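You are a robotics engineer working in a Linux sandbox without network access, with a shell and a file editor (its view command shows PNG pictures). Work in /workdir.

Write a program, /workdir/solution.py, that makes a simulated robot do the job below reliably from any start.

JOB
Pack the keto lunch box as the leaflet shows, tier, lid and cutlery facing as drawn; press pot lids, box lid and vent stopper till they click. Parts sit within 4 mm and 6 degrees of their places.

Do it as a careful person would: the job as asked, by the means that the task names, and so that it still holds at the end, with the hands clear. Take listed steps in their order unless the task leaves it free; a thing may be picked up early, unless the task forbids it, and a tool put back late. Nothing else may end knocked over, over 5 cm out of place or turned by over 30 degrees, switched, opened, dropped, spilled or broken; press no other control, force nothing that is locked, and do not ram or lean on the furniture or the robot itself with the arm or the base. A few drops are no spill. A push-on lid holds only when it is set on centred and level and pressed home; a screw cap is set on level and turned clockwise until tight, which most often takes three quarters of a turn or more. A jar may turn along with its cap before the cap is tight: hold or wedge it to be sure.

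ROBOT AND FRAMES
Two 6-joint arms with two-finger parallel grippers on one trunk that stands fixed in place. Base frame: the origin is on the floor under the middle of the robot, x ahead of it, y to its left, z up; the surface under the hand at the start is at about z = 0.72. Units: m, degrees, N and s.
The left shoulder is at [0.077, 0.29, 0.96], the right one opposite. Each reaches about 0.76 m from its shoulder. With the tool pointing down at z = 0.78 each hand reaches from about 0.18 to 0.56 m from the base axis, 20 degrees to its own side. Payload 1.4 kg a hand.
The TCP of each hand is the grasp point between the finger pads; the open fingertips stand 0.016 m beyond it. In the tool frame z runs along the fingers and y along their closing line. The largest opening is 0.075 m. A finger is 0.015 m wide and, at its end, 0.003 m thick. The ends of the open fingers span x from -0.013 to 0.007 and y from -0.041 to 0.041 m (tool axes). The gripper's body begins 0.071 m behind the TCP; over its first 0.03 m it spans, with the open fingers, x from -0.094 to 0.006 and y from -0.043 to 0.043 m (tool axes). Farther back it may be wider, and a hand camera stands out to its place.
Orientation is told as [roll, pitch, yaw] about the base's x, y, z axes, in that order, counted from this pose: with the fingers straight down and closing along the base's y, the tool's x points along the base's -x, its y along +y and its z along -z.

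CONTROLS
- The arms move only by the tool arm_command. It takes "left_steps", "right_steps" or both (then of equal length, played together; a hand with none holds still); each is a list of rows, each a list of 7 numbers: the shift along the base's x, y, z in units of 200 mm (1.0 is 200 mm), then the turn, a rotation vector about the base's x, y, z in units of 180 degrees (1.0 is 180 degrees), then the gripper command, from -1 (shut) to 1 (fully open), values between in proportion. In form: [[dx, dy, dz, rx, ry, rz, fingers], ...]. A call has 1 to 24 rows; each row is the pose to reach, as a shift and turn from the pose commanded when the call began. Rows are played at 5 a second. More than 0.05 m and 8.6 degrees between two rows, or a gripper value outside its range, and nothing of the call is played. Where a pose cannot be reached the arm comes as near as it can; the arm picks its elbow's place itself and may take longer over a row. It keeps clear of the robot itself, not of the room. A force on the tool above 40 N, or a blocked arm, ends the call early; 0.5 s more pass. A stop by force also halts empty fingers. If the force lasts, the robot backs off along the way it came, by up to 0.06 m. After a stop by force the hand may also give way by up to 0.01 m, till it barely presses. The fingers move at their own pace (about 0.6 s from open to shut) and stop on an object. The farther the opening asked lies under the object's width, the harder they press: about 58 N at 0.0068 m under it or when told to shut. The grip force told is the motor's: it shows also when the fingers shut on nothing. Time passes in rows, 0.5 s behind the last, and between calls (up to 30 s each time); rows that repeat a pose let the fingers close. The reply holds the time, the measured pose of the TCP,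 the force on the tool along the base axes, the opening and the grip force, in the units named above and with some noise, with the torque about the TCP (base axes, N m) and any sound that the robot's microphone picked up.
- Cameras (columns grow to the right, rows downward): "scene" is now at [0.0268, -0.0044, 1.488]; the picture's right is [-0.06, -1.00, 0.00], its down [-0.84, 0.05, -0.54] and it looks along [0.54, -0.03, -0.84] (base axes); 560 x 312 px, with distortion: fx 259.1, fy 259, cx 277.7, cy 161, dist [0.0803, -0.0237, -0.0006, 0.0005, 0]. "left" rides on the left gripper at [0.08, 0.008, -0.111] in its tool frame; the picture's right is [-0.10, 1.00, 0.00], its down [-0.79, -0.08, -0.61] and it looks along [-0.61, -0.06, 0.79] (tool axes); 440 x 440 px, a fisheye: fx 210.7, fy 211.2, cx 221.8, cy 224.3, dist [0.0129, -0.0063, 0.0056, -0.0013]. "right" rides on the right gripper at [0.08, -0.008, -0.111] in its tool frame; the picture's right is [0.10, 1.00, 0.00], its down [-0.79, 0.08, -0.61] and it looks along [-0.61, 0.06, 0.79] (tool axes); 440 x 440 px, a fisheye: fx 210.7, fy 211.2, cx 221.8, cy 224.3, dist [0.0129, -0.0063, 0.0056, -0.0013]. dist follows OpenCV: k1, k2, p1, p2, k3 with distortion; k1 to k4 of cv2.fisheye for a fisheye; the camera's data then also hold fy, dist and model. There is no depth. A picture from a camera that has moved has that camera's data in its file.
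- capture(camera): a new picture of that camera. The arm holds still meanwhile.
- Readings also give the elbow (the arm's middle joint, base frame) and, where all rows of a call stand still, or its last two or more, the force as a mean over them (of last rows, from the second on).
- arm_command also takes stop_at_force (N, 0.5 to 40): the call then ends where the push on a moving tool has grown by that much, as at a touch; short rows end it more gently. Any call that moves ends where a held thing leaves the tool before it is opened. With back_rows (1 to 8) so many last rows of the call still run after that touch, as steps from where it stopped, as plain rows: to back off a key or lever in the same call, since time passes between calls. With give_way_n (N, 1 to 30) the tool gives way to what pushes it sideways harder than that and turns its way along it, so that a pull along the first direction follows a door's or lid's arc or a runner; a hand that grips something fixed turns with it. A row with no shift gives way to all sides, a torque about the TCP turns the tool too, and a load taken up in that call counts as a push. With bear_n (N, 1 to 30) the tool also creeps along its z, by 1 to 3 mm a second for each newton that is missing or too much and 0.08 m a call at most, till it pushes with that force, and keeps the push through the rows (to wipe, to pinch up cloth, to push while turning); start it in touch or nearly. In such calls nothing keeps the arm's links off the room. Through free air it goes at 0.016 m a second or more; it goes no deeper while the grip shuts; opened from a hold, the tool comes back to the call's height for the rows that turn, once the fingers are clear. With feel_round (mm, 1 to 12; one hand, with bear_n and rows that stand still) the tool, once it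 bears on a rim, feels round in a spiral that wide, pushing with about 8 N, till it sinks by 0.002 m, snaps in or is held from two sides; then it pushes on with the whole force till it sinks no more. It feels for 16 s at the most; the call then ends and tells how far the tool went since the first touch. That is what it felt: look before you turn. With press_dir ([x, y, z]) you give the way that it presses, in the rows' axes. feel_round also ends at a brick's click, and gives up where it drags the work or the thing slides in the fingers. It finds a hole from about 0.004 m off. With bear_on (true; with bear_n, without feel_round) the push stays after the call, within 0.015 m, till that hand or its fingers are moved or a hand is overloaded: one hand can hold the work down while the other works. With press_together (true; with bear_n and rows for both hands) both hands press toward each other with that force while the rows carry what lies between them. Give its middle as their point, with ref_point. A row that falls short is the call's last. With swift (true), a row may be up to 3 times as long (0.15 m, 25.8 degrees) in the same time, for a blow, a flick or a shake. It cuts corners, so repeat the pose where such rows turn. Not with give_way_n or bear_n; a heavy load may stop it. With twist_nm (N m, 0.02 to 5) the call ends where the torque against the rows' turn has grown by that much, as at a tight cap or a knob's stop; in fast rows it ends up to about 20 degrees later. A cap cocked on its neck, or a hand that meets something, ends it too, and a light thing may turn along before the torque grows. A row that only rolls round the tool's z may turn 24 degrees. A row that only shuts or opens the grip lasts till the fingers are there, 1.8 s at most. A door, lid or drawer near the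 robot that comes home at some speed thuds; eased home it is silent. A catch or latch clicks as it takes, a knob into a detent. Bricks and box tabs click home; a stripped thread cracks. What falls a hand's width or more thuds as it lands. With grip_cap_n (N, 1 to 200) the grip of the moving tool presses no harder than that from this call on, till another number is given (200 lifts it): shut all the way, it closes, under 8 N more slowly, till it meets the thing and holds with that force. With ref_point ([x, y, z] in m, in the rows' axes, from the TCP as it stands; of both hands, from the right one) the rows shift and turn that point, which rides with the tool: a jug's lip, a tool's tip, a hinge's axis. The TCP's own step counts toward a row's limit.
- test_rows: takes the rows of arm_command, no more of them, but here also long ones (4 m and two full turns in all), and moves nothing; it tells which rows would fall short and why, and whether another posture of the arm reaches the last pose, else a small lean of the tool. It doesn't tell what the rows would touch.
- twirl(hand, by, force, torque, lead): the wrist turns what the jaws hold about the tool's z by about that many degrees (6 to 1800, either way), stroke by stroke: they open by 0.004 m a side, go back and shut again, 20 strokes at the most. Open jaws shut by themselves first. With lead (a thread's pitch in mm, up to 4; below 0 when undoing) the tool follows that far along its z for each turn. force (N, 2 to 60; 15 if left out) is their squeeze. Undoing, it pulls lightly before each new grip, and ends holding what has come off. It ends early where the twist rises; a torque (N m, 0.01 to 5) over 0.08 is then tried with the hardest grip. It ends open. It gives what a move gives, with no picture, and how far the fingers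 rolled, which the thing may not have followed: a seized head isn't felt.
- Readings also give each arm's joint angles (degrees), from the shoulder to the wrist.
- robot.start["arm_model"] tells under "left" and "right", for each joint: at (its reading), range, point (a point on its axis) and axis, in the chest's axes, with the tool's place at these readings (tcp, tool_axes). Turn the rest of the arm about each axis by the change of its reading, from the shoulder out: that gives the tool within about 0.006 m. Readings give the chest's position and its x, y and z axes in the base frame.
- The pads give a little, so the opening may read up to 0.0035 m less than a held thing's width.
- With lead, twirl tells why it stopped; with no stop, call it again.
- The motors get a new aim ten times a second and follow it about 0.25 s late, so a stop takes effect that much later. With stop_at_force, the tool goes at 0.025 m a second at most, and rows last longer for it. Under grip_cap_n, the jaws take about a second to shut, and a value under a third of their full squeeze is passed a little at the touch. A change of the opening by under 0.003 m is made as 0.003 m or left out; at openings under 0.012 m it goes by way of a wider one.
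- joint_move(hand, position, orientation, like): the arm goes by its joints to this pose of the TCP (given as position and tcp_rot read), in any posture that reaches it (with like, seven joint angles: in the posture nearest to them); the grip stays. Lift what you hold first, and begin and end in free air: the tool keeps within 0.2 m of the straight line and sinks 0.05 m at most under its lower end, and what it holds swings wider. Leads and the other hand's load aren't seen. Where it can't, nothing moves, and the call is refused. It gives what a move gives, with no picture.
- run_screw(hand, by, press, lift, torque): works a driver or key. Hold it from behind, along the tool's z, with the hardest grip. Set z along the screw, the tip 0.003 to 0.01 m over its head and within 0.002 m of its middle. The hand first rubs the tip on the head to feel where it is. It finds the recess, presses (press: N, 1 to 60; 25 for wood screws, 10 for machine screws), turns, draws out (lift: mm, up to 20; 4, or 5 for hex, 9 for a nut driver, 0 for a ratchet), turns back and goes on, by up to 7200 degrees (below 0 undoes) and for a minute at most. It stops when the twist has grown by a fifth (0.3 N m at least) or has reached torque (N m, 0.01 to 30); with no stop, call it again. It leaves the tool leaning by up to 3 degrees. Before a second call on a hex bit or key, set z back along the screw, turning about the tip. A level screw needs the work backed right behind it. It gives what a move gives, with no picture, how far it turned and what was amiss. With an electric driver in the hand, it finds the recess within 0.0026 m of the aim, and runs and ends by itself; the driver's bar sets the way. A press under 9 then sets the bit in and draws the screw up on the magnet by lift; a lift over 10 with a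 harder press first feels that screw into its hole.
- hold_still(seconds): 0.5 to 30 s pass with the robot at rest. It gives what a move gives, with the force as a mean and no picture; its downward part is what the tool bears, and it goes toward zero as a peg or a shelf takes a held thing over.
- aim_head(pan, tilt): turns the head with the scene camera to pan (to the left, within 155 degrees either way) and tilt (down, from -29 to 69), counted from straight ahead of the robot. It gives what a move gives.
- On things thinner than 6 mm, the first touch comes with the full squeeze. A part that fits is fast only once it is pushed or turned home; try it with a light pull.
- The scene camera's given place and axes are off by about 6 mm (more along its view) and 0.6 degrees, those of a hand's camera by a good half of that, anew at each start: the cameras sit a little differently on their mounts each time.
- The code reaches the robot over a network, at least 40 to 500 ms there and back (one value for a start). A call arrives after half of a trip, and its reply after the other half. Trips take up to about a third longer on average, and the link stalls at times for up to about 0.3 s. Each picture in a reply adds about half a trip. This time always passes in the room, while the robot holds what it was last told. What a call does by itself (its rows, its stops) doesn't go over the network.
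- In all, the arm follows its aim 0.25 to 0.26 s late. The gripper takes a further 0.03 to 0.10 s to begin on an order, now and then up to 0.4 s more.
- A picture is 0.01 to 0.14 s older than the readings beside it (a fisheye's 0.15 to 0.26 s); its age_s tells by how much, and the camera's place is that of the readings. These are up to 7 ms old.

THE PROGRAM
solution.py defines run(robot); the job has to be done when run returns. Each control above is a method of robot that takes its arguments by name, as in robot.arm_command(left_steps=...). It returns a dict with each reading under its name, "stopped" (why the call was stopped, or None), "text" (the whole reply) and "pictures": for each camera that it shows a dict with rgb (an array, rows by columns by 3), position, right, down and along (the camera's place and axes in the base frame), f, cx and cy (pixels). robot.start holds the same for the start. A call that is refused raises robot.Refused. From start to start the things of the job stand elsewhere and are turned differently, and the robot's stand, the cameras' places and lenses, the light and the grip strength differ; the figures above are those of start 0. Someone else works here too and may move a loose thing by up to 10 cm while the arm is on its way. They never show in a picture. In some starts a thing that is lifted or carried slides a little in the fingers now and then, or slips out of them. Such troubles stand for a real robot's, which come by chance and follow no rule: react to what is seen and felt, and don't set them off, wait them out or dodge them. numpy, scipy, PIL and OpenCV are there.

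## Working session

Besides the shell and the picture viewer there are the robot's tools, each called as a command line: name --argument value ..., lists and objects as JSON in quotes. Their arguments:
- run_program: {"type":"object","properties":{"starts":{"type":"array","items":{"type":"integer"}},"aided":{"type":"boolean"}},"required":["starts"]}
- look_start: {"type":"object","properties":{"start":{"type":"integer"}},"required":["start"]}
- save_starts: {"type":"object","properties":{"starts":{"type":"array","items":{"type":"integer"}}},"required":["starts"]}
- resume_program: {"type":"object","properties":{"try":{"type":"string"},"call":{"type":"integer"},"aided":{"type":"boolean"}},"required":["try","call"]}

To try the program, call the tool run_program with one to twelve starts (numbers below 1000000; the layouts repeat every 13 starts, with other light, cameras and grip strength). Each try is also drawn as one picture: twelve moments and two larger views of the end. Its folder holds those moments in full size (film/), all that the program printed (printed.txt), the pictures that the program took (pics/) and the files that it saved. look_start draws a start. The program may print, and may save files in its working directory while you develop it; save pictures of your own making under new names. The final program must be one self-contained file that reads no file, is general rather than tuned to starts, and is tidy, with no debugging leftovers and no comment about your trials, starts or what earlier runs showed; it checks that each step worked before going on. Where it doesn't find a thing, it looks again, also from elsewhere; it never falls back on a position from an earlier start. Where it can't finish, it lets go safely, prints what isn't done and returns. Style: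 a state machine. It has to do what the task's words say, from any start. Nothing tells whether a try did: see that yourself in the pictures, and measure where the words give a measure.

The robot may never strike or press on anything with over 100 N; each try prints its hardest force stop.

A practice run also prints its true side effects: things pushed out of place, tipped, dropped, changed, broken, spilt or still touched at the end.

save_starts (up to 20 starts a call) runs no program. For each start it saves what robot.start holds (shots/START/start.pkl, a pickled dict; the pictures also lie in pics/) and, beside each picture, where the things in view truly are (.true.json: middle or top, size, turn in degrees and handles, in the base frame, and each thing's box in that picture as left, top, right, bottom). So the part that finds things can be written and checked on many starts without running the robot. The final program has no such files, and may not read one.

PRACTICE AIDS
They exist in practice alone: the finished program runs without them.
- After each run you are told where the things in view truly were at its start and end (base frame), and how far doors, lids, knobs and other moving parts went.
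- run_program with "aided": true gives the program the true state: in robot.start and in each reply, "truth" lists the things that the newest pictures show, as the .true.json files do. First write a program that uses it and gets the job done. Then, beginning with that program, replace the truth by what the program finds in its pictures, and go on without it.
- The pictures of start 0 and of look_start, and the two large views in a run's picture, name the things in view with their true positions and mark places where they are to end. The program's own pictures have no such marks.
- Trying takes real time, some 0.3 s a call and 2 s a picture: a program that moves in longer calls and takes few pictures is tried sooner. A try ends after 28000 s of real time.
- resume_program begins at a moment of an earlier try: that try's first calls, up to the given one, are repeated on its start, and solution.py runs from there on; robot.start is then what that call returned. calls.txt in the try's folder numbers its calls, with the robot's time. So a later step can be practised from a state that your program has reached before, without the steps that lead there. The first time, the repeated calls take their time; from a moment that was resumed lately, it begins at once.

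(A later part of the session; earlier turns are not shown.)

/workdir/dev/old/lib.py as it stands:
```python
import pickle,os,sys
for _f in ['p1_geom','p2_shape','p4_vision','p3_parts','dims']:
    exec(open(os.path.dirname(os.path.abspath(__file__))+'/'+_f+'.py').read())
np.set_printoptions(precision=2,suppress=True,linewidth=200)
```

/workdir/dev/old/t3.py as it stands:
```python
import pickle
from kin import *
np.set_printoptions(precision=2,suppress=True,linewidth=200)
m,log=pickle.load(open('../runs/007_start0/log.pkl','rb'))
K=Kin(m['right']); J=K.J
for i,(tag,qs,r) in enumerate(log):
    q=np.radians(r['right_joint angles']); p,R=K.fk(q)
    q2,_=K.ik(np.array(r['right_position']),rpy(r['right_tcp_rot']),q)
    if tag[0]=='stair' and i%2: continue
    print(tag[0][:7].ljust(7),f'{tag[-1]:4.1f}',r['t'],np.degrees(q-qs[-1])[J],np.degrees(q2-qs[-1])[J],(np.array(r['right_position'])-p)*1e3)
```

```bash
cd /workdir; cat src/60_arm.py src/65_steps.py
```

```text
# ---------------------------------------------------------------- arms

def hand_points(opening):
    """Points on the fingers, and on the gripper's body and camera, in the tool's frame."""
    fingers = []
    for z in np.arange(16, -71, -3.0):
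        thick, far = np.interp(-z, [-16, 13, 50], [2.5, 7, 22.5]), np.interp(-z, [-16, -8, 70], [-7, -9, -82])
        fingers += [(x, side * (opening / MM / 2 + y), z) for x in np.linspace(far, 7, 4) for side in (-1, 1)
                    for y in (0, thick)]
    body = [(x, y, z) for x in range(-94, 7, 10) for y in range(-50, 51, 10) for z in (-71, -100)]
    body += [(x, y, z) for x in (58, 80, 102) for y in (-28, -14, 0, 14, 28) for z in (-92, -115, -140)]
    return np.array(fingers) * MM, np.array(body) * MM


class Stopped(Exception):
    """A move ended early."""


class Arm(Frame):
    """An arm whose pose is the true one of its tool: the readings, corrected by what the pictures have shown."""
    STAND, OFFSET, LASH, SAG, WOBBLE = (slice(6 * i, 6 * i + 6) for i in range(5))
    WOBBLES = np.array([0.12, 0.06, 0.06, 0.08, 0.1, 0.1]) * DEG
    BIAS = spread(15, 25, 8, 4)
    FRICTION = np.array([0.9, 1.3, -1.25, 1.25, 1.15, 1.0]) * DEG

    def __init__(self, belief, robot, side):
        sigmas = np.r_[spread(4, 4, 0.8, 0.1), np.array([0.7, 1, 1, 1.2, 1.8, 1.5]) * DEG,
                       np.array([0.15, 0.04, 0.04, 0.04, 0.1, 0.05]) * DEG,
                       np.array([0, 0.1, 0.1, 0.3, 0.3, 0.1]) * DEG, self.WOBBLES]
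        super().__init__(belief, None, np.eye(4), sigmas)
        self.robot, self.side, self.errors = robot, side, np.zeros(30)
        start, model = robot.start, robot.start["arm_model"][side]
        chest = pose(start["chest position"], np.transpose(start["chest axes"]))
        self.real = norm(np.array(model["axis"])) > 0.5
        self.axes = unit(np.array(model["axis"])[self.real]) @ chest[:3, :3].T
        self.pivots = apply(chest, model["point"])[self.real]
        self.rest = np.radians(model["at"])[self.real]
        self.limits = np.radians(model["range"])[self.real] + np.array([3, -3]) * DEG
        self.limits[2, 0] = 42 * DEG  # a straighter elbow makes friction read as a great force
        self.rest_pose = chest @ pose(model["tcp"], Rotation.from_matrix(np.transpose(model["tool_axes"])).as_matrix())
        self.joints = self.wanted = self.rest
        self.bias = np.zeros(6)  # how far a command has to lie from where the tool is to come to rest
        self.opening = 0.075
        self.mount = inv(self.read_pose(start)) @ Picture(start["pictures"][side]).camera
        self.camera = Frame(belief, self, self.mount, spread(3.5, 3.5, 0.3, 0.3))
        self.fingers = [Thing(belief, "finger", finger_shape(sign)) for sign in (-1, 1)]
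        self.note(start)
        self.aim, self.wanted = self.read_pose(start), self.joints

    def forward(self, joints):
        """The tool's pose at these joint angles, and the joints' twists."""
        T, twists = np.eye(4), np.zeros((6, 6))
        for j, (axis, pivot) in enumerate(zip(self.axes, self.pivots)):
            twists[:3, j], twists[3:, j] = apply(T, pivot), T[:3, :3] @ axis
            R = rot(axis * (joints[j] - self.rest[j]))
            T = T @ pose(pivot - R @ pivot, R)
        twists[:3] = np.cross(twists[:3].T, twists[3:].T).T
        return T @ self.rest_pose, twists

    def inverse(self, goal, joints):
        """The joint angles near the given ones that come nearest to a pose, and how far they fall short."""
        scale = np.array([1, 1, 1, 0.4, 0.4, 0.4])
        for _ in range(25):
            T, twists = self.forward(joints)
            miss = scale * np.r_[goal[:3, 3] - T[:3, 3], rotvec(goal @ inv(T))]
            J = scale[:, None] * (adjoint(pose(-T[:3, 3])) @ twists)
            step = J.T @ np.linalg.solve(J @ J.T + (1e-6 + 0.02 * norm(miss)) * np.eye(6), miss)
            before, joints = joints, np.clip(joints + step / max(1, abs(step).max() / 0.5), *self.limits.T)
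            if abs(joints - before).max() < 1e-4:
                break
        return joints, norm(miss)

    def posture(self, goal):
        """Joint angles for a true pose of the tool, or None where it is out of reach."""
        way = goal[:3, 3] - 0.19 * goal[:3, 2] - self.pivots[0]
        heading = np.arctan2(way[1], way[0])
        roll = wrap(heading / DEG - np.arctan2(-goal[0, 1], goal[1, 1]) / DEG) * DEG
        joints, miss = self.solve(goal, np.clip([heading, 0.5, 1.4, 1.0, 1.57, roll], *self.limits.T))
        return joints if miss < 0.3 * MM else None

    def solve(self, goal, joints):
        offset = self.errors[self.OFFSET] + self.errors[self.WOBBLE]
        joints, miss = self.inverse(inv(self.stand()) @ goal, joints + offset)
        return joints - offset - self.errors[self.SAG] * self.torques(joints), miss

    def torques(self, joints):
        T, twists = self.forward(joints)
        return twists.T @ np.r_[-12 * Z, np.cross(apply(T, [-0.03, 0, -0.13]), -12 * Z)]

    def stand(self):
        return pose(self.pivots[0]) @ twist(self.errors[self.STAND]) @ pose(-self.pivots[0])

    def correct(self, step):
        self.errors = self.errors + step
        self.factors = np.array([np.ones(6), np.tanh((self.wanted - self.joints) / 0.003),
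                                 self.torques(self.joints), np.ones(6)])
        T, self.twists = self.forward(self.joints + (self.errors[6:].reshape(4, 6) * self.factors).sum(0))
        self.local = self.stand() @ T

    def jacobian(self):
        J = np.zeros((6, len(self.belief.cov)))
        J[:, self.index] = np.hstack([adjoint(pose(self.pivots[0]))] + [self.twists * f for f in self.factors])
        return J

    def read_pose(self, reply):
        turn = Rotation.from_euler("xyz", reply[self.side + "_tcp_rot"], degrees=True).as_matrix()
        return pose(reply[self.side + "_position"], turn @ tool(0))

    def note(self, reply):
        """Takes in the readings of a reply."""
        self.reply, self.width = reply, reply[self.side + "_gripper_width"]
        for finger, sign in zip(self.fingers, (-1, 1)):
            finger.put(self, pose(sign * self.width / 2 * Y), np.zeros(6))
        self.arrive(self.read_pose(reply), np.radians(reply[self.side + "_joint angles"])[self.real])

    def arrive(self, read, near):
        before, (self.joints, _) = self.joints, self.inverse(read, near)
        keep = np.exp(-np.sqrt(abs(self.joints - before).max() / (15 * DEG)))
        wobble = np.arange(self.index.start, self.index.stop)[self.WOBBLE]
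        self.belief.cov[wobble] *= keep
        self.belief.cov[:, wobble] *= keep
        self.belief.cov[wobble, wobble] += (1 - keep**2) * self.WOBBLES**2
        self.errors[self.WOBBLE] *= keep
        self.correct(0)

    def play(self, path, **options):
        """Commands the joint angles of a path, one row each."""
        for first in range(0, len(path), 24):
            aims = [self.forward(joints)[0] for joints in path[first:first + 24]]
            aims = [pose(T[:3, 3] + self.bias[:3], rot(self.bias[3:]) @ T[:3, :3]) for T in aims]
            rows = [[*(T[:3, 3] - self.aim[:3, 3]) / 0.2, *rotvec(T @ inv(self.aim)) / np.pi,
                     np.clip(self.opening / 0.0375 - 1, -1, 1)] for T in aims]
            reply = self.robot.arm_command(**{self.side + "_steps": np.array(rows).tolist()}, **options)
            self.aim, self.wanted = aims[-1], path[first + len(aims) - 1]
            self.note(reply)
            if reply["stopped"] or "out of reach" in reply["text"]:
                self.aim, self.wanted, self.bias = self.read_pose(reply), self.joints, np.zeros(6)
                raise Stopped(reply["stopped"] or "out of reach")

    def route(self, start, end, pace=0.035):
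        """Joint angles that lead the tool from one posture to another, round the shoulder and without tipping it."""
        A, B = self.forward(start)[0], self.forward(end)[0]
        a, b = A[:3, 3] - self.pivots[0], B[:3, 3] - self.pivots[0]
        swing = wrap(np.arctan2(b[1], b[0]) - np.arctan2(a[1], a[0]), 2 * np.pi)
        turn, rough = B[:3, :3] @ A[:3, :3].T, (end - start) @ [1, 0, 0, 0, 0, -1]
        yaw = rough + wrap(np.arctan2(turn[1, 0] - turn[0, 1], turn[0, 0] + turn[1, 1]) - rough, 2 * np.pi)
        tip = rotvec(rot(-yaw * Z) @ turn)
        length = max(norm(b - a) / pace, (abs(yaw) + norm(tip)) / (3.2 * pace))
        count, path = int(1.25 * length) + 1, [start]
        for t in np.arange(1, count) / count:
            t -= np.sin(2 * np.pi * t) / 30
            position = self.pivots[0] + rot(t * swing * Z) @ (a + t * (rot(-swing * Z) @ b - a))
            path.append(self.inverse(pose(position, rot(t * yaw * Z) @ rot(t * tip) @ A[:3, :3]), path[-1])[0])
        return self.bridged(path + [end])

    def bridged(self, path):
        """The path behind its first posture, with rows put in where a step is too long for one."""
        rows = []
        for start, end in zip(path, path[1:]):
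            step = untwist(inv(self.forward(start)[0]) @ self.forward(end)[0])
            count = int(max(norm(step[:3]) / 0.04, norm(step[3:]) / 0.125, norm(end - start) / 0.17)) + 1
            rows += [start + (end - start) * (i + 1) / count for i in range(count)]
        return rows

    def move(self, *goals, pace=0.035, **options):
        """Goes through true poses of the tool, as near as the arm reaches."""
        path = [self.wanted]
        for goal in goals:
            end = self.posture(goal)
            path += self.route(path[-1], self.solve(goal, path[-1])[0] if end is None else end, pace)
        self.play(path[1:] + path[-1:], **options)

    def glide(self, goal, rows=3, shake=1.0):
        """Goes a short way under a tremor, which frees the joints from their friction and then dies away."""
        start, end = self.wanted, self.solve(goal, self.wanted)[0]
        A, B = self.forward(start)[0], self.forward(end)[0]
        way = untwist(inv(A) @ B)
        rows = max(rows, int(norm(way[:3]) / 0.008), int(norm(way[3:]) / 0.03))
        if rows > 16:
            self.play(self.route(start, self.inverse(A @ twist(way * (1 - 8 / rows)), start)[0], 0.02))
            return self.glide(goal, 8, shake)
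        path = [self.inverse(A @ twist(way * (i + 1) / rows), start)[0] for i in range(rows)] + [end] * (24 - rows)
        tremor = shake * self.FRICTION
        tremor[1] *= np.interp(norm(B[:2, 3] - self.pivots[0, :2]), [0.25, 0.6], [1, 1.45])
        amounts = np.r_[np.interp(np.arange(23), [max(0, rows - 8), 22], [1, 0.25]), 0]
        self.play([joints + (-1) ** i * amounts[i] * tremor for i, joints in enumerate(path)])

    def ease(self, goal, within, tries=3):
        """Glides to a pose in free air until the tool rests that near it."""
        for _ in range(tries):
            self.glide(goal)
            miss = self.miss(goal)
            off = norm(miss * [1, 1, 0.4, 0.08, 0.08, 0.08])
            self.bias = np.clip(self.bias + miss * (0.9 if off > 3 * MM else 0.5), -self.BIAS, self.BIAS)
            if off < within:
                return

    def miss(self, goal):
        return np.r_[goal[:3, 3] - self.position, rotvec(goal @ inv(self.pose))]

    def relax(self):
        """Takes the push off whatever the tool touches."""
        self.bias = np.zeros(6)
        self.play([self.joints])

    def set_fingers(self, opening, **options):
        self.opening = min(opening, 0.075)
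        self.play([self.wanted] * 2, **options)

    def press(self, force, **options):
        """Pushes straight down with this force; tells whether something clicked."""
        try:
            self.play([self.wanted] * 6, bear_n=force, press_dir=[0, 0, -1], **options)
        except Stopped:
            pass
        self.aim, self.wanted = self.read_pose(self.reply), self.joints
        return "click" in self.reply["text"]
# ---------------------------------------------------------------- the leaflet

def grip(height, width, force=200, spots=((0, 0, 0),)):
    """Where the fingertips take a part: their height over its foot, and spots as (x, y, heading of the tool)."""
    return SimpleNamespace(height=height * MM, width=width * MM, force=force, spots=spots)


def step(name, base, at, entry, click=False, tip=0):
    """A part's place on its base. It is aligned `entry` above it, and set down tipped by `tip` where the hand
    needs the room."""
    return SimpleNamespace(name=name, base=base, place=pose(np.array(at) * MM), entry=entry * MM, click=click, tip=tip,
                           thing=None, tries=0)


PINCH = np.array([2, 0, 10]) * MM  # the point between the fingertips, in the tool's frame
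WALLS = [(x * side, y * side, heading + flip) for x, y, heading in ((0, 76.4, 0), (121.3, 0, 90))
         for side in (-1, 1) for flip in (0, 180)]
SOFT = 5
GRIPS = {
    "box": grip(34, 3, spots=WALLS), "tier": grip(22, 3, spots=WALLS), "lid": grip(16, 12, spots=((0, 0, 0), (0, 0, 180))),
    "cradle": grip(30, 5), "ice pack": grip(10, 50, spots=((0, 0, 90),)), "pot": grip(28, 44, 12),
    "egg": grip(20, 43, SOFT), "cheese": grip(9, 44, SOFT), "pot lid": grip(7, 49, 12), "divider": grip(42, 3),
    "almond cup": grip(19, 51, SOFT), "olive cup": grip(19, 51, SOFT), "blueberry cup": grip(19, 51, SOFT),
    "stopper": grip(13, 21), "spoon": grip(3, 10, 20, ((-12, 0, 0), (-12, 0, 180))),
    "fork": grip(3, 10, 20, ((-12, 0, 0), (-12, 0, 180)))}
LYING = {"box": 0, "egg": 10, "spoon": 15, "fork": 15}  # millimetres over the table where not on the bare tray


def leaflet():
    """The steps in their order. A base is given by the number of its step; x runs to the right, y to the back."""
    steps = [step("box", None, (0, 0, 0), 15),
             step("cradle", 0, (0, 0, 2.5), 8), step("ice pack", 0, (80, 0, 2.5), 9, tip=11),
             step("pot", 0, (-80.3, 36, 2.5), 12), step("pot", 0, (-80.3, -36, 2.5), 12),
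             step("egg", 1, (0, 36, 2), 10), step("egg", 1, (0, -36, 2), 10),
             step("cheese", 0, (80, 35.5, 20.5), 7), step("cheese", 0, (80, -35.5, 20.5), 7),
             step("pot lid", 3, (0, 0, 36), 10, True), step("pot lid", 4, (0, 0, 36), 10, True),
             step("divider", 0, (-39.7, 0, 2.5), 74), step("divider", 0, (39.7, 0, 2.5), 74),
             step("tier", 0, (0, 0, 66), 11),
             step("almond cup", 13, (-78, 0, 7.4), 10), step("olive cup", 13, (0, 0, 7.4), 10),
             step("blueberry cup", 13, (78, 0, 7.4), 10),
             step("lid", 13, (0, 0, 42), 11, True),
             step("stopper", 17, (95.2, 0, 9.3), 11, True),
             step("spoon", 17, (0, 46, 14.5), 13), step("fork", 17, (0, -46, 14.5), 13)]
    for one in steps:
        if one.name == "divider":
            one.place = one.place @ pose(yaw=90)
    return steps
```

```bash
cd /workdir; cat src/70_eyes.py
```

```text
# ---------------------------------------------------------------- seeing

class Bench:
    """The table as the robot knows it: its arms, its cameras and the things of the job."""
    AREA = 0.22, 0.74, -0.66, 0.62
    ORDER = ("box lid tier cradle ice_pack divider spoon fork pot egg cheese pot_lid almond_cup olive_cup "
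             "blueberry_cup stopper").split()  # a large thing is found first, lest a bit of it pass for a small one

    def __init__(self, robot, names):
        self.robot, self.belief = robot, Belief()
        self.arms = {side: Arm(self.belief, robot, side) for side in ("left", "right")}
        self.things = [Thing(self.belief, name, SHAPES[name])
                       for name in sorted(names, key=lambda name: self.ORDER.index(name.replace(" ", "_")))]
        self.light = {name: Picture(data).table_light() for name, data in robot.start["pictures"].items()}
        self.head = Frame(self.belief, None, Picture(robot.start["pictures"]["scene"]).camera, spread(6, 9, 0.6, 0.6))
        self.picture = self.camera = self.overview = None
        self.fingers = []

    @property
    def known(self):
        return [thing for thing in self.things if thing.known]

    def capture(self, arm=None):
        """Takes a picture with an arm's camera, once the arm is at rest, or with the head's."""
        name = arm.side if arm else "scene"
        for _ in range(3):
            self.picture = Picture(self.robot.capture(camera=name)["pictures"][name], self.light[name])
            if not arm:
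                break
            before = arm.position
            arm.arrive(self.picture.camera @ inv(arm.mount), arm.joints)
            if norm(arm.position - before) < 1.5 * MM:
                break
        self.camera, self.fingers = (arm.camera, arm.fingers) if arm else (self.head, [])
        if not arm:
            self.overview = self.picture

    def others(self, *things):
        return [thing for thing in self.known + self.fingers if thing not in things]

    def look(self, arm, *suspects, slack=spread(4, 2, 2, 3)):
        """Takes a picture and corrects the belief by it. The suspects may have moved since they were last seen."""
        self.capture(arm)
        steady = [thing for thing in self.known if thing not in suspects]
        if arm and arm.opening > 0.07:
            steady += self.fingers
        self.belief.observe(self.picture, self.camera, steady, self.others(*steady))
        for thing in suspects:
            self.follow(thing, slack)
            if thing.missed:
                self.follow(thing, 3 * slack)

    def follow(self, thing, slack):
        slack = slack * [1, 1, 1, 1, 1, thing.shape.period > 0]
        if thing.shape.reach > 0.1:
            slack = slack * [1, 1, 1, 0.6, 0.6, 0.5]
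        self.belief.observe(self.picture, self.camera, [thing], self.others(thing), slack)

    def explained(self, thing, T):
        """Whether a known thing stands in that place, or one of like colour covers it in the picture."""
        middle, eye = apply(T, thing.shape.middle)[None], self.camera.position
        for other in self.known:
            back = inv(other.pose)
            if other.shape.gap(apply(back, middle)) < 8 * MM:
                return True
            alike = other.shape.colour[:2] @ thing.shape.colour[:2] > 0.9 or other.name == "tier"
            if alike and other.shape.hides(apply(back, eye), apply(back, 2 * middle - eye))[0]:
                return True
        return False

    def find(self, thing, area=AREA, height=0.3):
        """Seeks an unknown thing in the last picture, standing as on the tray to within `height` millimetres."""
        floor = TABLE + LYING.get(thing.name, 8) * MM
        doubt = spread(3 + 40 * thing.shape.reach, height, 0.2, 4 * (thing.shape.period > 0))
        if thing.name == "divider":
            doubt[3] = 3 * DEG
        tried = []
        for score, T in self.picture.search(self.camera.pose, thing.shape, floor, area):
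            if score > 0.35 and not self.explained(thing, T):
                thing.put(None, T, doubt)
                self.belief.fit(self.picture, self.camera, [thing], self.others(thing))
                if thing.seen and thing.match > 0.55:
                    tried.append((score + thing.match, T))
        if tried:
            thing.put(None, max(tried, key=lambda pair: pair[0])[1], doubt)
            self.belief.observe(self.picture, self.camera, [thing], self.others(thing))
            thing.known = True
            self.face(thing)
        return thing.known

    def face(self, thing):
        """Tells the two ends of a thing apart by what fits the last picture better."""
        if thing.shape.period < 360:
            return
        local, supports = thing.local, []
        for turn in (0, 180):
            thing.local = local @ pose(yaw=turn)
            self.belief.fit(self.picture, self.camera, [thing], self.others(thing))
            supports.append(thing.support)
        thing.local = local
        if supports[1] > supports[0] + 4:
            thing.put(thing.parent, local @ pose(yaw=180), spread(3, 0.5, 0.2, 1))
        self.belief.observe(self.picture, self.camera, [thing], self.others(thing))

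    def room(self, points, but=()):
        """How far the points stay off the known things."""
        gaps = [0.05]
        for thing in self.known:
            local = apply(inv(thing.pose), points)
            near = norm(local - thing.shape.middle) < thing.shape.reach + 0.03
            if near.any() and thing not in but:
                gaps.append(thing.shape.gap(local[near]))
        return min(gaps)

    def top(self, but=None):
        """The height of the tallest thing."""
        return max([TABLE + 0.07] + [apply(thing.pose, thing.shape.corners)[:, 2].max()
                                     for thing in self.known if thing is not but])

    def free_spot(self, thing, wish):
        """The pose nearest to a wished place at which a thing stands on bare table, its front facing the robot."""
        low, high = thing.shape.low[:2] - 0.012, thing.shape.high[:2] + 0.012
        low[1] += 0.3 * (high[1] - low[1]) - 0.01  # the front may stand a little over the table's edge
        plan = np.mgrid[low[0]:high[0]:25j, low[1]:high[1]:14j, 0:0:1j].reshape(3, -1).T
        bare = (norm(tones(cv2.GaussianBlur(self.overview.rgb, (3, 3), 0), COLOURS["wood"])[..., :2]) < 3).astype("f4")
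        spots = []
        for shift in np.mgrid[-0.06:0.031:0.005, -0.1:0.101:0.01].reshape(2, -1).T:
            T = pose([*(wish + shift), TABLE], yaw=-90)
            points = apply(T, plan)
            pixels = self.overview.project(apply(inv(self.head.pose), points)).astype("f4")
            covered = 1 - cv2.remap(bare, pixels[None], None, cv2.INTER_LINEAR).mean()
            spots.append((covered + norm(shift * [0.6, 0.3]), T))
        spots.sort(key=lambda pair: pair[0])
        clear = (T for _, T in spots if self.room(apply(T, plan + 0.017 * Z), [thing]) > 6 * MM)
        return next(clear, spots[0][1])
```

```bash
cd /workdir; cat src/80_job.py
```

```text
# ---------------------------------------------------------------- the job

class Job:
    """The state machine. Each state is a method that returns the next state."""
    STATION = np.array([0.31, -0.37])  # where the right arm packs the box with ease
    RELAY = np.array([0.29, 0.04])  # where both arms reach
    PARKS = dict(left=pose([0.25, 0.47, 0.98], tool(0)), right=pose([0.25, -0.5, 0.98], tool(0)))
    VIEWS = [("left", pose([0.5, 0.38, 0.93], tool(10, 12))), ("left", pose([0.48, 0.15, 0.92], tool(-35, 12))),
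             ("right", pose([0.51, -0.47, 0.92], tool(-20, 15))), ("right", pose([0.5, -0.28, 0.9], tool(25, 12))),
             ("right", pose([0.47, -0.08, 0.92], tool(20, 15)))]

    def __init__(self, robot):
        self.steps = leaflet()
        self.bench = Bench(robot, [step.name for step in self.steps])
        self.arm = self.bench.arms["right"]
        self.done, self.held = 0, False
        self.step = self.thing = self.base = self.place = self.grasp = None
        self.relaying = False

    # ---- poses

    @property
    def goal(self):
        return self.base.pose @ self.place if self.base else self.place

    def setting(self, goal, height=0.0):
        """The pose in which the thing is brought down on a goal, that high above it."""
        edge = self.thing.shape.low[0] * X
        tip = 0 if self.relaying else self.step.tip
        lower = np.sign(dot(goal[:3, 0], self.base.pose[:3, 0])) if tip else 1
        return shifted(goal @ pose(lower * edge, rot(-lower * tip * DEG * Y)) @ pose(-lower * edge), height * Z)

    def carrying(self, T):
        """The tool's pose that brings the held thing to this pose."""
        return T @ inv(self.thing.local)

    def raised(self, T):
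        """The pose straight above at which hand and load pass over everything."""
        points = np.vstack(hand_points(self.arm.opening))
        margin = 0.025
        if self.held:
            points = np.vstack([points, apply(self.thing.local, self.thing.shape.corners)])
            margin += 0.04 * (self.thing.name == "box")
        lowest = apply(T, points)[:, 2].min()
        return shifted(T, max(0, self.bench.top(self.thing if self.held else None) + margin - lowest) * Z)

    def travel(self, T):
        self.arm.move(self.raised(self.arm.pose), self.raised(T), T)

    def use(self, side):
        if self.arm.side != side:
            self.travel(self.PARKS[self.arm.side])
            self.arm = self.bench.arms[side]

    # ---- choosing a grasp

    def merit(self, arm, T, hand, own):
        """How well the arm reaches a pose of the tool, with room round the hand; None where it doesn't."""
        fingers, body = hand
        points = apply(T, np.vstack(hand))
        room = min(self.bench.room(points, [self.thing]), apply(T, body)[:, 2].min() - TABLE - 0.012,
                   self.thing.shape.gap(apply(inv(own) @ T, body)))
        if room < -0.5 * MM:
            return None
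        joints = arm.posture(shifted(T, 0.06 * Z)) is not None and arm.posture(T)
        if joints is None or joints is False:
            return None
        spare = np.minimum(joints - arm.limits[:, 0], arm.limits[:, 1] - joints).min() / DEG
        return 8 * np.tanh(room / (6 * MM)) + min(spare, 14) / 4 - abs(joints[5]) - 2 * abs(joints[4] - np.pi / 2)

    def best_turn(self, arm, T, grasp, opening, setting=lambda T: T):
        """The merit of the best among the turns that leave a thing at this pose looking the same, and that turn."""
        hand, options = hand_points(opening), []
        for turn in range(0, 360, self.thing.shape.period or 12):
            own = setting(T @ pose(yaw=turn))
            merit = self.merit(arm, own @ grasp, hand, own)
            if merit is not None:
                options.append((merit, turn))
        return max(options, default=None)

    def choose_grasp(self, arm):
        """Settles on the grasp that suits best both where the thing is and where it goes."""
        hold, options = GRIPS[self.thing.name], []
        for x, y, heading in hold.spots:
            for lean in range(0, 49, 4):
                grasp = pose([x * MM, y * MM, hold.height], tool(heading, lean)) @ pose(-PINCH)
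                pick = self.best_turn(arm, self.thing.pose, grasp, hold.width + 0.016)
                put = pick and self.best_turn(arm, self.goal, grasp, hold.width + 0.006, self.setting)
                if put:
                    cost = lean / 6 + np.hypot(x, y) / 8
                    options.append((pick[0] + put[0] - cost, pose(yaw=pick[1]) @ grasp, put[1] - pick[1]))
        if options:
            _, self.grasp, turn = max(options, key=lambda option: option[0])
            self.place = self.place @ pose(yaw=turn)
        return bool(options)

    # ---- states

    def survey(self):
        """Finds the things with the head's camera, and gauges both arms on them."""
        bench = self.bench
        for side, arm in bench.arms.items():
            arm.move(self.PARKS[side])
        bench.capture()
        for thing in bench.things:
            bench.find(thing)
        for side, view in self.VIEWS:
            self.use(side)
            self.travel(view)
            bench.look(self.arm)
            for thing in bench.things:
                if not thing.known:
                    bench.find(thing)
        return self.next_step

    def next_step(self):
        if self.done == len(self.steps):
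            return self.finish
        self.step = step = self.steps[self.done]
        if step.thing is None:
            taken = [other.thing for other in self.steps]
            free = [thing for thing in self.bench.things if thing.name == step.name and thing not in taken]
            step.thing = min(free, key=lambda thing: (not thing.known, norm(thing.position[:2] - self.STATION)))
        self.thing = step.thing
        step.tries += 1
        if step.tries > 6:
            return self.finish
        return self.plan if self.thing.known else self.seek

    def seek(self):
        """Looks for the step's thing from all sides."""
        bench = self.bench
        self.travel(self.PARKS[self.arm.side])
        bench.look(None)
        for side, view in self.VIEWS[::-1]:
            if bench.find(self.thing, height=5):
                break
            self.use(side)
            self.travel(view)
            bench.look(self.arm)
        return self.next_step

    def plan(self):
        """Picks the arm and the grasp. What the right arm can't reach, the left lays down for it."""
        step, bench = self.step, self.bench
        self.relaying = False
        if step.base is None:
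            self.base, self.place = None, bench.free_spot(self.thing, self.STATION)
        else:
            self.base, self.place = self.steps[step.base].thing, step.place
        if self.choose_grasp(bench.arms["right"]):
            self.use("right")
            return self.approach
        self.relaying, self.base, self.place = True, None, bench.free_spot(self.thing, self.RELAY)
        if self.choose_grasp(bench.arms["left"]):
            self.use("left")
            return self.approach
        self.thing.known = False
        return self.next_step

    def approach(self):
        """Hovers over the thing and makes sure of its pose."""
        arm, thing, bench = self.arm, self.thing, self.bench
        arm.opening = 0.075
        self.travel(self.raised(thing.pose @ self.grasp))
        before = thing.pose
        bench.look(arm, thing)
        if not thing.seen:
            thing.known = False
            x, y = thing.position[:2]
            bench.find(thing, (x - 0.13, x + 0.13, y - 0.13, y + 0.13), 5)
            return self.next_step
        bench.face(thing)
        moved = untwist(inv(before) @ thing.pose)
        return self.next_step if norm(moved[:3]) > 0.012 or abs(moved[5]) > 10 * DEG else self.pick

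    def pick(self):
        arm, thing, bench, hold = self.arm, self.thing, self.bench, GRIPS[self.thing.name]
        arm.opening = min(0.075, hold.width + 0.018)
        arm.ease(shifted(thing.pose @ self.grasp, (thing.shape.high[2] - hold.height + 0.012) * Z), 4 * MM, 2)
        bench.look(arm, thing)
        if not thing.seen:
            return self.approach
        arm.ease(thing.pose @ self.grasp, 1.5 * MM)
        arm.set_fingers(0, grip_cap_n=hold.force)
        if abs(arm.width - hold.width) > 6 * MM:
            return self.let_go
        thing.loosen(spread(1.5, 0.3, 1, 1.5 * (thing.shape.period > 0)))
        bench.look(arm, thing)
        thing.hang(arm)
        self.held = True
        return self.carry

    def carry(self):
        arm, thing, bench = self.arm, self.thing, self.bench
        arm.glide(shifted(arm.pose, 0.025 * Z), 10, 0.6)
        arm.move(self.raised(arm.pose))
        thing.loosen(spread(0.4, 0.4, 0.8, 0.3))
        bench.look(arm, thing)
        if not thing.seen:
            return self.lost
        hover = self.raised(self.carrying(self.setting(self.goal)))
        if thing.shape.reach > 0.1 and self.base:
            hover = hover @ pose(np.copysign(0.06, thing.local[1, 3]) * Y)
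        self.travel(hover)
        self.watch()
        return self.align if thing.seen else self.lost

    def watch(self):
        self.bench.look(self.arm, *([self.base] if self.base else []), self.thing)

    def align(self):
        """Brings the thing just above its place."""
        arm, thing, step = self.arm, self.thing, self.step
        entry = 0.015 if self.relaying else step.entry
        within = 1.0 * MM if self.base else 5 * MM
        arm.ease(self.raised(self.carrying(self.setting(self.goal, entry))), 3 * MM)
        for _ in range(4):
            arm.ease(self.carrying(self.setting(self.goal, entry)), within)
            self.watch()
            if not thing.seen:
                return self.lost
            if norm(arm.miss(self.carrying(self.setting(self.goal, entry)))[:2]) < 1.2 * within:
                break
        return self.lower

    def lower(self):
        arm, thing, step = self.arm, self.thing, self.step
        entry = 0.015 if self.relaying else step.entry
        for height in np.linspace(entry, -3 * MM, int(entry / 0.025) + 2)[1:]:
            arm.glide(self.carrying(self.setting(self.goal, height)), 12, 0.8)
        self.watch()
        if step.click and not self.relaying:
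            self.clicked = arm.press(20)
            self.watch()
        return self.release

    def release(self):
        arm, thing = self.arm, self.thing
        arm.relax()
        thing.hang(self.base)
        self.held = False
        arm.set_fingers(max(arm.width + 0.008, 0.016))
        arm.glide(shifted(arm.pose, 0.03 * Z), 12, 0.6)
        arm.move(self.raised(arm.pose))
        return self.check

    def check(self):
        thing = self.thing
        thing.loosen(spread(1, 1, 1, 1 * (thing.shape.period > 0)))
        self.watch()
        if self.relaying:
            return self.next_step
        self.done += 1
        return self.next_step

    def let_go(self):
        return self.finish

    def lost(self):
        return self.finish

    def finish(self):
        self.travel(self.PARKS[self.arm.side])
        for step in self.steps[self.done:]:
            print("not done:", step.name)


def run(robot):
    state = Job(robot).survey
    while state:
        state = state()
```

```bash
cd /workdir; cat dev/hook.py dev/lib.py dev/build.sh dev/t3.py
```

```text
import os, pickle, time, traceback, builtins
np.set_printoptions(precision=1,suppress=True,linewidth=200)
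NAMES={'upper tier':'tier','dip pot':'pot','hard boiled egg':'egg','waxed cheese round':'cheese','lunch fork':'fork','lunch spoon':'spoon','egg cradle':'cradle'}
LOG=open('log.txt','w')
def log(*a): builtins.print(*a,file=LOG,flush=True)
def show(d): return f'{d[:3]*1e3}{d[3:]/DEG}'
class Spy:
    def __init__(s,r): s.r=r; s.start=r.start; s.Refused=r.Refused; s.n=0; s.truth=r.start.get('truth'); s.t=0; s.data=[]
    def __getattr__(s,name):
        def call(**k):
            rep=getattr(s.r,name)(**k); s.n+=1; s.truth=rep.get('truth') or s.truth; s.t=rep.get('t',s.t)
            if name=='arm_command':
                extra=[l for l in rep['text'].split('\n') if l.strip() and not l.startswith(('t:','left_','right_','chest ','head pan','left joints','right joints'))]
                o={a:b for a,b in k.items() if 'steps' not in a}; h='left' if 'left_steps' in k else 'right'
                if extra or o: log(f'    #{s.n}',o,extra,'w',rep[h+'_gripper_width'],'g',rep[h+'_finger_force'],'F',rep[h+'_force'])
            return rep
        return call
FITS=[]
_fit=Belief.fit
def fit_(self,picture,*a,**k):
    f=_fit(self,picture,*a,**k)
    if f: FITS.append((picture,f))
    return f
Belief.fit=fit_
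_look=Bench.look
def look_(self,arm,*sus,**k):
    del FITS[:]; before=[t.local for t in sus]; cam0=arm.pose if arm else np.eye(4)
    _look(self,arm,*sus,**k); spy=self.robot; J=spy.job
    im=cv2.resize((self.picture.rgb*1.25)[...,::-1].clip(0,255).astype(np.uint8),None,fx=1.5,fy=1.5,interpolation=cv2.INTER_CUBIC)
    for p,f in FITS:
        for q,w in zip(f.rim.pixel,f.share): cv2.circle(im,tuple(int(v) for v in ((q+.5)*1.5-.5)*16),10,(0,255,0) if w>.5 else (0,0,255),-1,cv2.LINE_AA,4)
    cv2.putText(im,f'{spy.n} {spy.state}',(5,18),0,.6,(255,255,255)); cv2.imwrite(f'o{spy.n:04d}.jpg',im[:500])
    msg=f'  look #{spy.n} cam{(arm.position-cam0[:3,3])*1e3 if arm else ""}'
    for t,b in zip(sus,before):
        msg+=f' | {t.name} {t.shown} {t.match:.2f} d{show(untwist(inv(b)@t.local))}'
    if J.thing is not None and J.thing.known and spy.truth:
        c=apply(J.thing.pose,Z*J.thing.shape.high[2]/2); tr=[t for t in spy.truth if NAMES.get(t['name'],t['name'])==J.thing.name]
        if tr:
            t=min(tr,key=lambda t:norm(c-t['centre'])); msg+=f" | err{(c-t['centre'])*1e3} tilt {tilt_of(J.thing.pose):.1f}/{t['tilt']}"
    if J.thing is not None and J.place is not None and spy.state not in('approach','pick','seek','survey'): msg+=' | off'+show(untwist(inv(J.goal)@J.thing.pose))
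    log(msg)
Bench.look=look_
_ease=Arm.glide
def glide_(self,goal,*a,**k):
    _ease(self,goal,*a,**k); log(f'    glide #{self.robot.n} miss',show(self.miss(goal)),'bias',show(self.bias),'F',self.reply[self.side+'_force'])
    self.robot.data.append((self.side,self.joints,self.wanted,self.bias,self.reply[self.side+'_force'],self.reply[self.side+'_ft_torque']))
Arm.glide=glide_
def report(J,spy):
    for t in J.bench.things:
        c=apply(t.pose,Z*t.shape.high[2]/2); tr=[u for u in (spy.start.get('truth') or []) if NAMES.get(u['name'],u['name'])==t.name]
        log('   ',t.name,t.known,c*1e3,f'{yaw_of(t.pose):.1f}',(c-min(tr,key=lambda u:norm(c-u['centre']))['centre'])*1e3 if tr else '')
def run(robot):
    spy=Spy(robot); J=spy.job=Job(spy); state=J.survey; t0=time.time()
    OPT=globals().get('OPT',{})
    if 'resume' in OPT:
        J,name=pickle.loads(OPT['resume']); spy.job=J; J.bench.robot=spy
        for a in J.bench.arms.values(): a.robot=spy
        spy.n=OPT['call']; state=getattr(J,name)
    try:
        while state:
            spy.state=state.__name__
            if spy.state in('next_step','align','press'):
                J.bench.robot=None
                for a in J.bench.arms.values(): a.robot=None
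                pic=J.bench.picture; J.bench.picture=None
                pickle.dump((J,spy.state),open(f's{spy.n:04d}.pkl','wb')); J.bench.robot=spy; J.bench.picture=pic
                for a in J.bench.arms.values(): a.robot=spy
                if J.done>=OPT.get('stop',99): break
            log(f'{spy.state} {J.done} {J.thing.name if J.thing else ""} #{spy.n} t={spy.t:.0f} real={time.time()-t0:.0f}')
            state=advance(J,state) if 'advance' in globals() else state()
            if spy.state=='survey': report(J,spy)
            if spy.state=='plan' and J.grasp is not None:
                T=J.thing.pose@J.grasp; U=J.goal@J.grasp
                log('  grasp',J.arm.side,'lean %.0f'%(180-tilt_of(T)),'yaw %.0f -> %.0f'%(wrap(yaw_of(T)+180),wrap(yaw_of(U)+180)),T[:3,3]*1e3,U[:3,3]*1e3)
    except Exception as e:
        log(traceback.format_exc()); builtins.print('CRASH',repr(e))
    pickle.dump(spy.data,open('data.pkl','wb'))
    builtins.print('done',J.done,'real %.0f'%(time.time()-t0))
import pickle,os,sys,glob,time,json
for _f in sorted(glob.glob('/workdir/src/[0-8]*.py')): exec(compile(open(_f).read(),_f,'exec'))
np.set_printoptions(precision=2,suppress=True,linewidth=200)
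def draw(pic,rim,s=2):
    im=cv2.resize(pic.rgb[...,::-1].clip(0,255).astype(np.uint8),None,fx=s,fy=s,interpolation=cv2.INTER_CUBIC)
    for p,w in zip(rim.pixel,getattr(rim,'share',np.ones(len(rim.pixel)))): cv2.circle(im,tuple(int(v) for v in ((p+.5)*s-.5)*16),12,(0,255,0) if w>.5 else (0,0,255),-1,cv2.LINE_AA,4)
    return im
def montage(ims,n,name='a'):
    ims=list(ims)+[ims[0]*0]*(-len(ims)%n); cv2.imwrite(f'/workdir/v/{name}.png',np.vstack([np.hstack(ims[i:i+n]) for i in range(0,len(ims),n)]))
NAMES={'upper tier':'tier','dip pot':'pot','hard boiled egg':'egg','waxed cheese round':'cheese','lunch fork':'fork','lunch spoon':'spoon','egg cradle':'cradle'}
def truth_list(things):
    return [(NAMES.get(t['name'],t['name']),pose([*t['centre'][:2],t['foot_top_z'][0]],yaw=t['yaw'])) for t in things]
def true_world(i):
    O=[]
    for f in sorted(glob.glob(f'/workdir/shots/{i%13}/pics/*.true.json')):
        for n,T in truth_list(json.load(open(f))['things']):
            if not any(n==m and norm(T[:3,3]-U[:3,3])<.01 for m,U in O): O.append((n,T))
    d=dict(O); R=d['cradle']@pose([-.474,.28,0]); Tt=d['tier']
    return O+[('box',pose([.6053,-.0498,.72],yaw=-90)),('lid',Tt@pose([0,.1886,0])),('pot lid',R@pose([.6365,-.394,0])),('pot lid',R@pose([.6365,-.47,0])),('stopper',pose([.4645,-.1403,.728])),
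      ('right tray',R@pose([.5543,-.4,-.008])),('middle tray',pose([.435,-.0506,.72])),('left tray',Tt@pose([0,.094,-.008]))]
def load_pics(d):
    out=[]
    for f in sorted(glob.glob(f'/workdir/runs/{d}/pics/*.png'),key=lambda f:(int(os.path.basename(f).split('_')[0]),f)):
        if not os.path.exists(f[:-3]+'json'): continue
        j=json.load(open(f[:-3]+'json')); j['rgb']=cv2.imread(f)[...,::-1]; b=os.path.basename(f)[:-4].split('_'); j['call']=int(b[0]); j['cam']=b[1]; out.append(j)
    return out
def start_of(i):
    class Rb: start=pickle.load(open(f'/workdir/shots/{i}/start.pkl','rb'))
    return Rb
def replay(run,i,extra=None):
    """EKF over a recorded tour; gives views with per-picture refitted poses of the things in the camera's frame"""
    B=Belief(); arms={h:Arm(B,start_of(i),h) for h in('left','right')}; things=[]
    for a in arms.values(): a.limits[2,0]=0.05
    for n,T in true_world(i):
        if 'tray' in n: continue
        t=Thing(B,n,SHAPES[n]); s=spread(3,.3,.1,1) if n in('box','lid','pot lid','stopper') else spread(.4,.3,.1,.3)
        if n=='divider': s=np.array([.001,.002,.0003,.06,.002,.01])
        t.put(None,T,s); things.append(t)
    views=[]; pics=load_pics(run); light={}
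    for p in pics:
        if p['cam']=='scene': continue
        light.setdefault(p['cam'],Picture(p).table_light())
    for p in pics:
        if p['cam']=='scene': continue
        a=arms[p['cam']]; pic=Picture(p,light[p['cam']]); T=pic.camera@inv(a.mount)
        e=a.errors.copy(); a.errors=e*0; q=a.posture(T); a.errors=e
        if q is None: q=a.inverse(T,a.joints)[0]
        a.wanted=q; a.arrive(T,q)
        before=a.camera.pose
        B.observe(pic,a.camera,things+a.fingers)
        views.append(dict(p=p,pic=pic,cam=p['cam'],call=p['call'],C=a.camera.pose,tool=a.pose,rim=B.rim,jump=untwist(inv(before)@a.camera.pose),
                          seen={k:(t.shown,round(t.match,2)) for k,t in enumerate(things) if t.shown>=10},rel=[inv(a.camera.pose)@t.pose for t in things]))
    return B,arms,things,views
def ortho(v,k,area,z,s=6,axes=(0,1,2)):
    T=v['rel'][k]; x=np.arange(area[0],area[1],1/s); y=np.arange(area[3],area[2],-1/s)
    P=np.zeros((len(y),len(x),3)); P[...,axes[0]]=x; P[...,axes[1]]=y[:,None]; P[...,axes[2]]=z
    Q=apply(T,P*MM); px=v['pic'].project(Q); im=v['pic'].sample(px); ok=v['pic'].shows(px)&(Q[...,2]>0)
    return im*ok[...,None]
def grid(im,area,s=6,step=10,gain=1.0):
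    im=np.ascontiguousarray((im*gain)[...,::-1].clip(0,255).astype(np.uint8)); o=im.copy()
    for x in range(int(np.ceil(area[0]/step))*step,int(area[1])+1,step):
        u=int((x-area[0])*s); cv2.line(o,(u,0),(u,im.shape[0]),(255,255,255),1); cv2.putText(im,str(x),(u+2,10),0,.35,(0,255,255))
    for y in range(int(np.ceil(area[2]/step))*step,int(area[3])+1,step):
        u=int((area[3]-y)*s); cv2.line(o,(0,u),(im.shape[1],u),(255,255,255),1); cv2.putText(im,str(y),(2,u-2),0,.35,(0,255,255))
    return cv2.addWeighted(im,.85,o,.15,0)
def load_views():
    V=pickle.load(open('/workdir/dev/views.pkl','rb'))
    for v in V: v['pic']=Picture(v['p'],v['light'])
    return V
def best_views(V,name,point,n,normal=Z,minmatch=.6,hide=True):
    R=[]
    for v in V:
        for k,nm in enumerate(v['names']):
            if nm!=name or v['match'][k]<minmatch: continue
            Q=apply(v['rel'][k],np.array(point)*MM); eye=inv(v['rel'][k])[:3,3]
            if not v['pic'].shows(v['pic'].project(Q)) or Q[2]<0: continue
            if hide and any(SHAPES[m].hides(inv(T)[:3,3],apply(inv(T),Q[None]),-.001)[0] for m,T in zip(v['names'],v['rel'])): continue
            R.append((dot(unit(eye-np.array(point)*MM),normal)/norm(Q)**2,v,k))
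    R.sort(key=lambda r:-r[0]); return [(v,k) for _,v,k in R[:n]]
#!/bin/bash
# build.sh [extra dev files]
cd /workdir
for f in src/[0-9]*.py; do cat $f; echo; echo; done > /tmp/sol.py
for f in "$@"; do cat dev/$f; echo; done >> /tmp/sol.py
python3 - <<'P'
s=open('/tmp/sol.py').read().rstrip()+'\n'
compile(s,'s','exec'); open('/workdir/solution.py','w').write(s)
P
from lib import *
for run,i in ('009_start2',2),('009_start3',3):
    st=start_of(i); b=Bench(st,[s.name for s in leaflet()]); p=[p for p in load_pics(run) if p['cam']=='scene'][1]
    b.picture=b.overview=Picture(p,b.light['scene']); b.camera=b.head; t0=time.time(); O=true_world(i)
    for t in b.things:
        b.find(t); T=min([T for n,T in O if n==t.name],key=lambda T:norm(T[:3,3]-t.position)); print(t.name,t.known,round(t.match,2),(t.position-T[:3,3])*1e3,round(wrap(yaw_of(t.pose)-yaw_of(T))))
    print(time.time()-t0, b.free_spot(b.things[0],Job.STATION)[:3,3]*1e3, b.free_spot(b.things[1],Job.RELAY)[:3,3]*1e3)
    for s,v in Job.VIEWS: print(np.degrees(b.arms[s].posture(v)) if b.arms[s].posture(v) is not None else None)
```

```bash
cd /workdir; ls runs/009_start3/pics | head -30; python3 -c "
import cv2,numpy as np
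a=cv2.imread('runs/009_start3/pics/003_scene.png'); b=cv2.imread('runs/009_start2/pics/003_scene.png')
cv2.imwrite('v/a.png',np.vstack([cv2.resize(x,None,fx=2,fy=2,interpolation=cv2.INTER_CUBIC) for x in (a,b)]))"
```

```text
000_left.json
000_left.png
000_right.json
000_right.png
000_scene.json
000_scene.png
003_scene.json
003_scene.png
005_right.json
005_right.png
008_right.json
008_right.png
010_right.json
010_right.png
013_right.json
013_right.png
015_right.json
015_right.png
019_right.json
019_right.png
022_right.json
022_right.png
024_right.json
024_right.png
027_right.json
027_right.png
029_right.json
029_right.png
032_right.json
032_right.png
```

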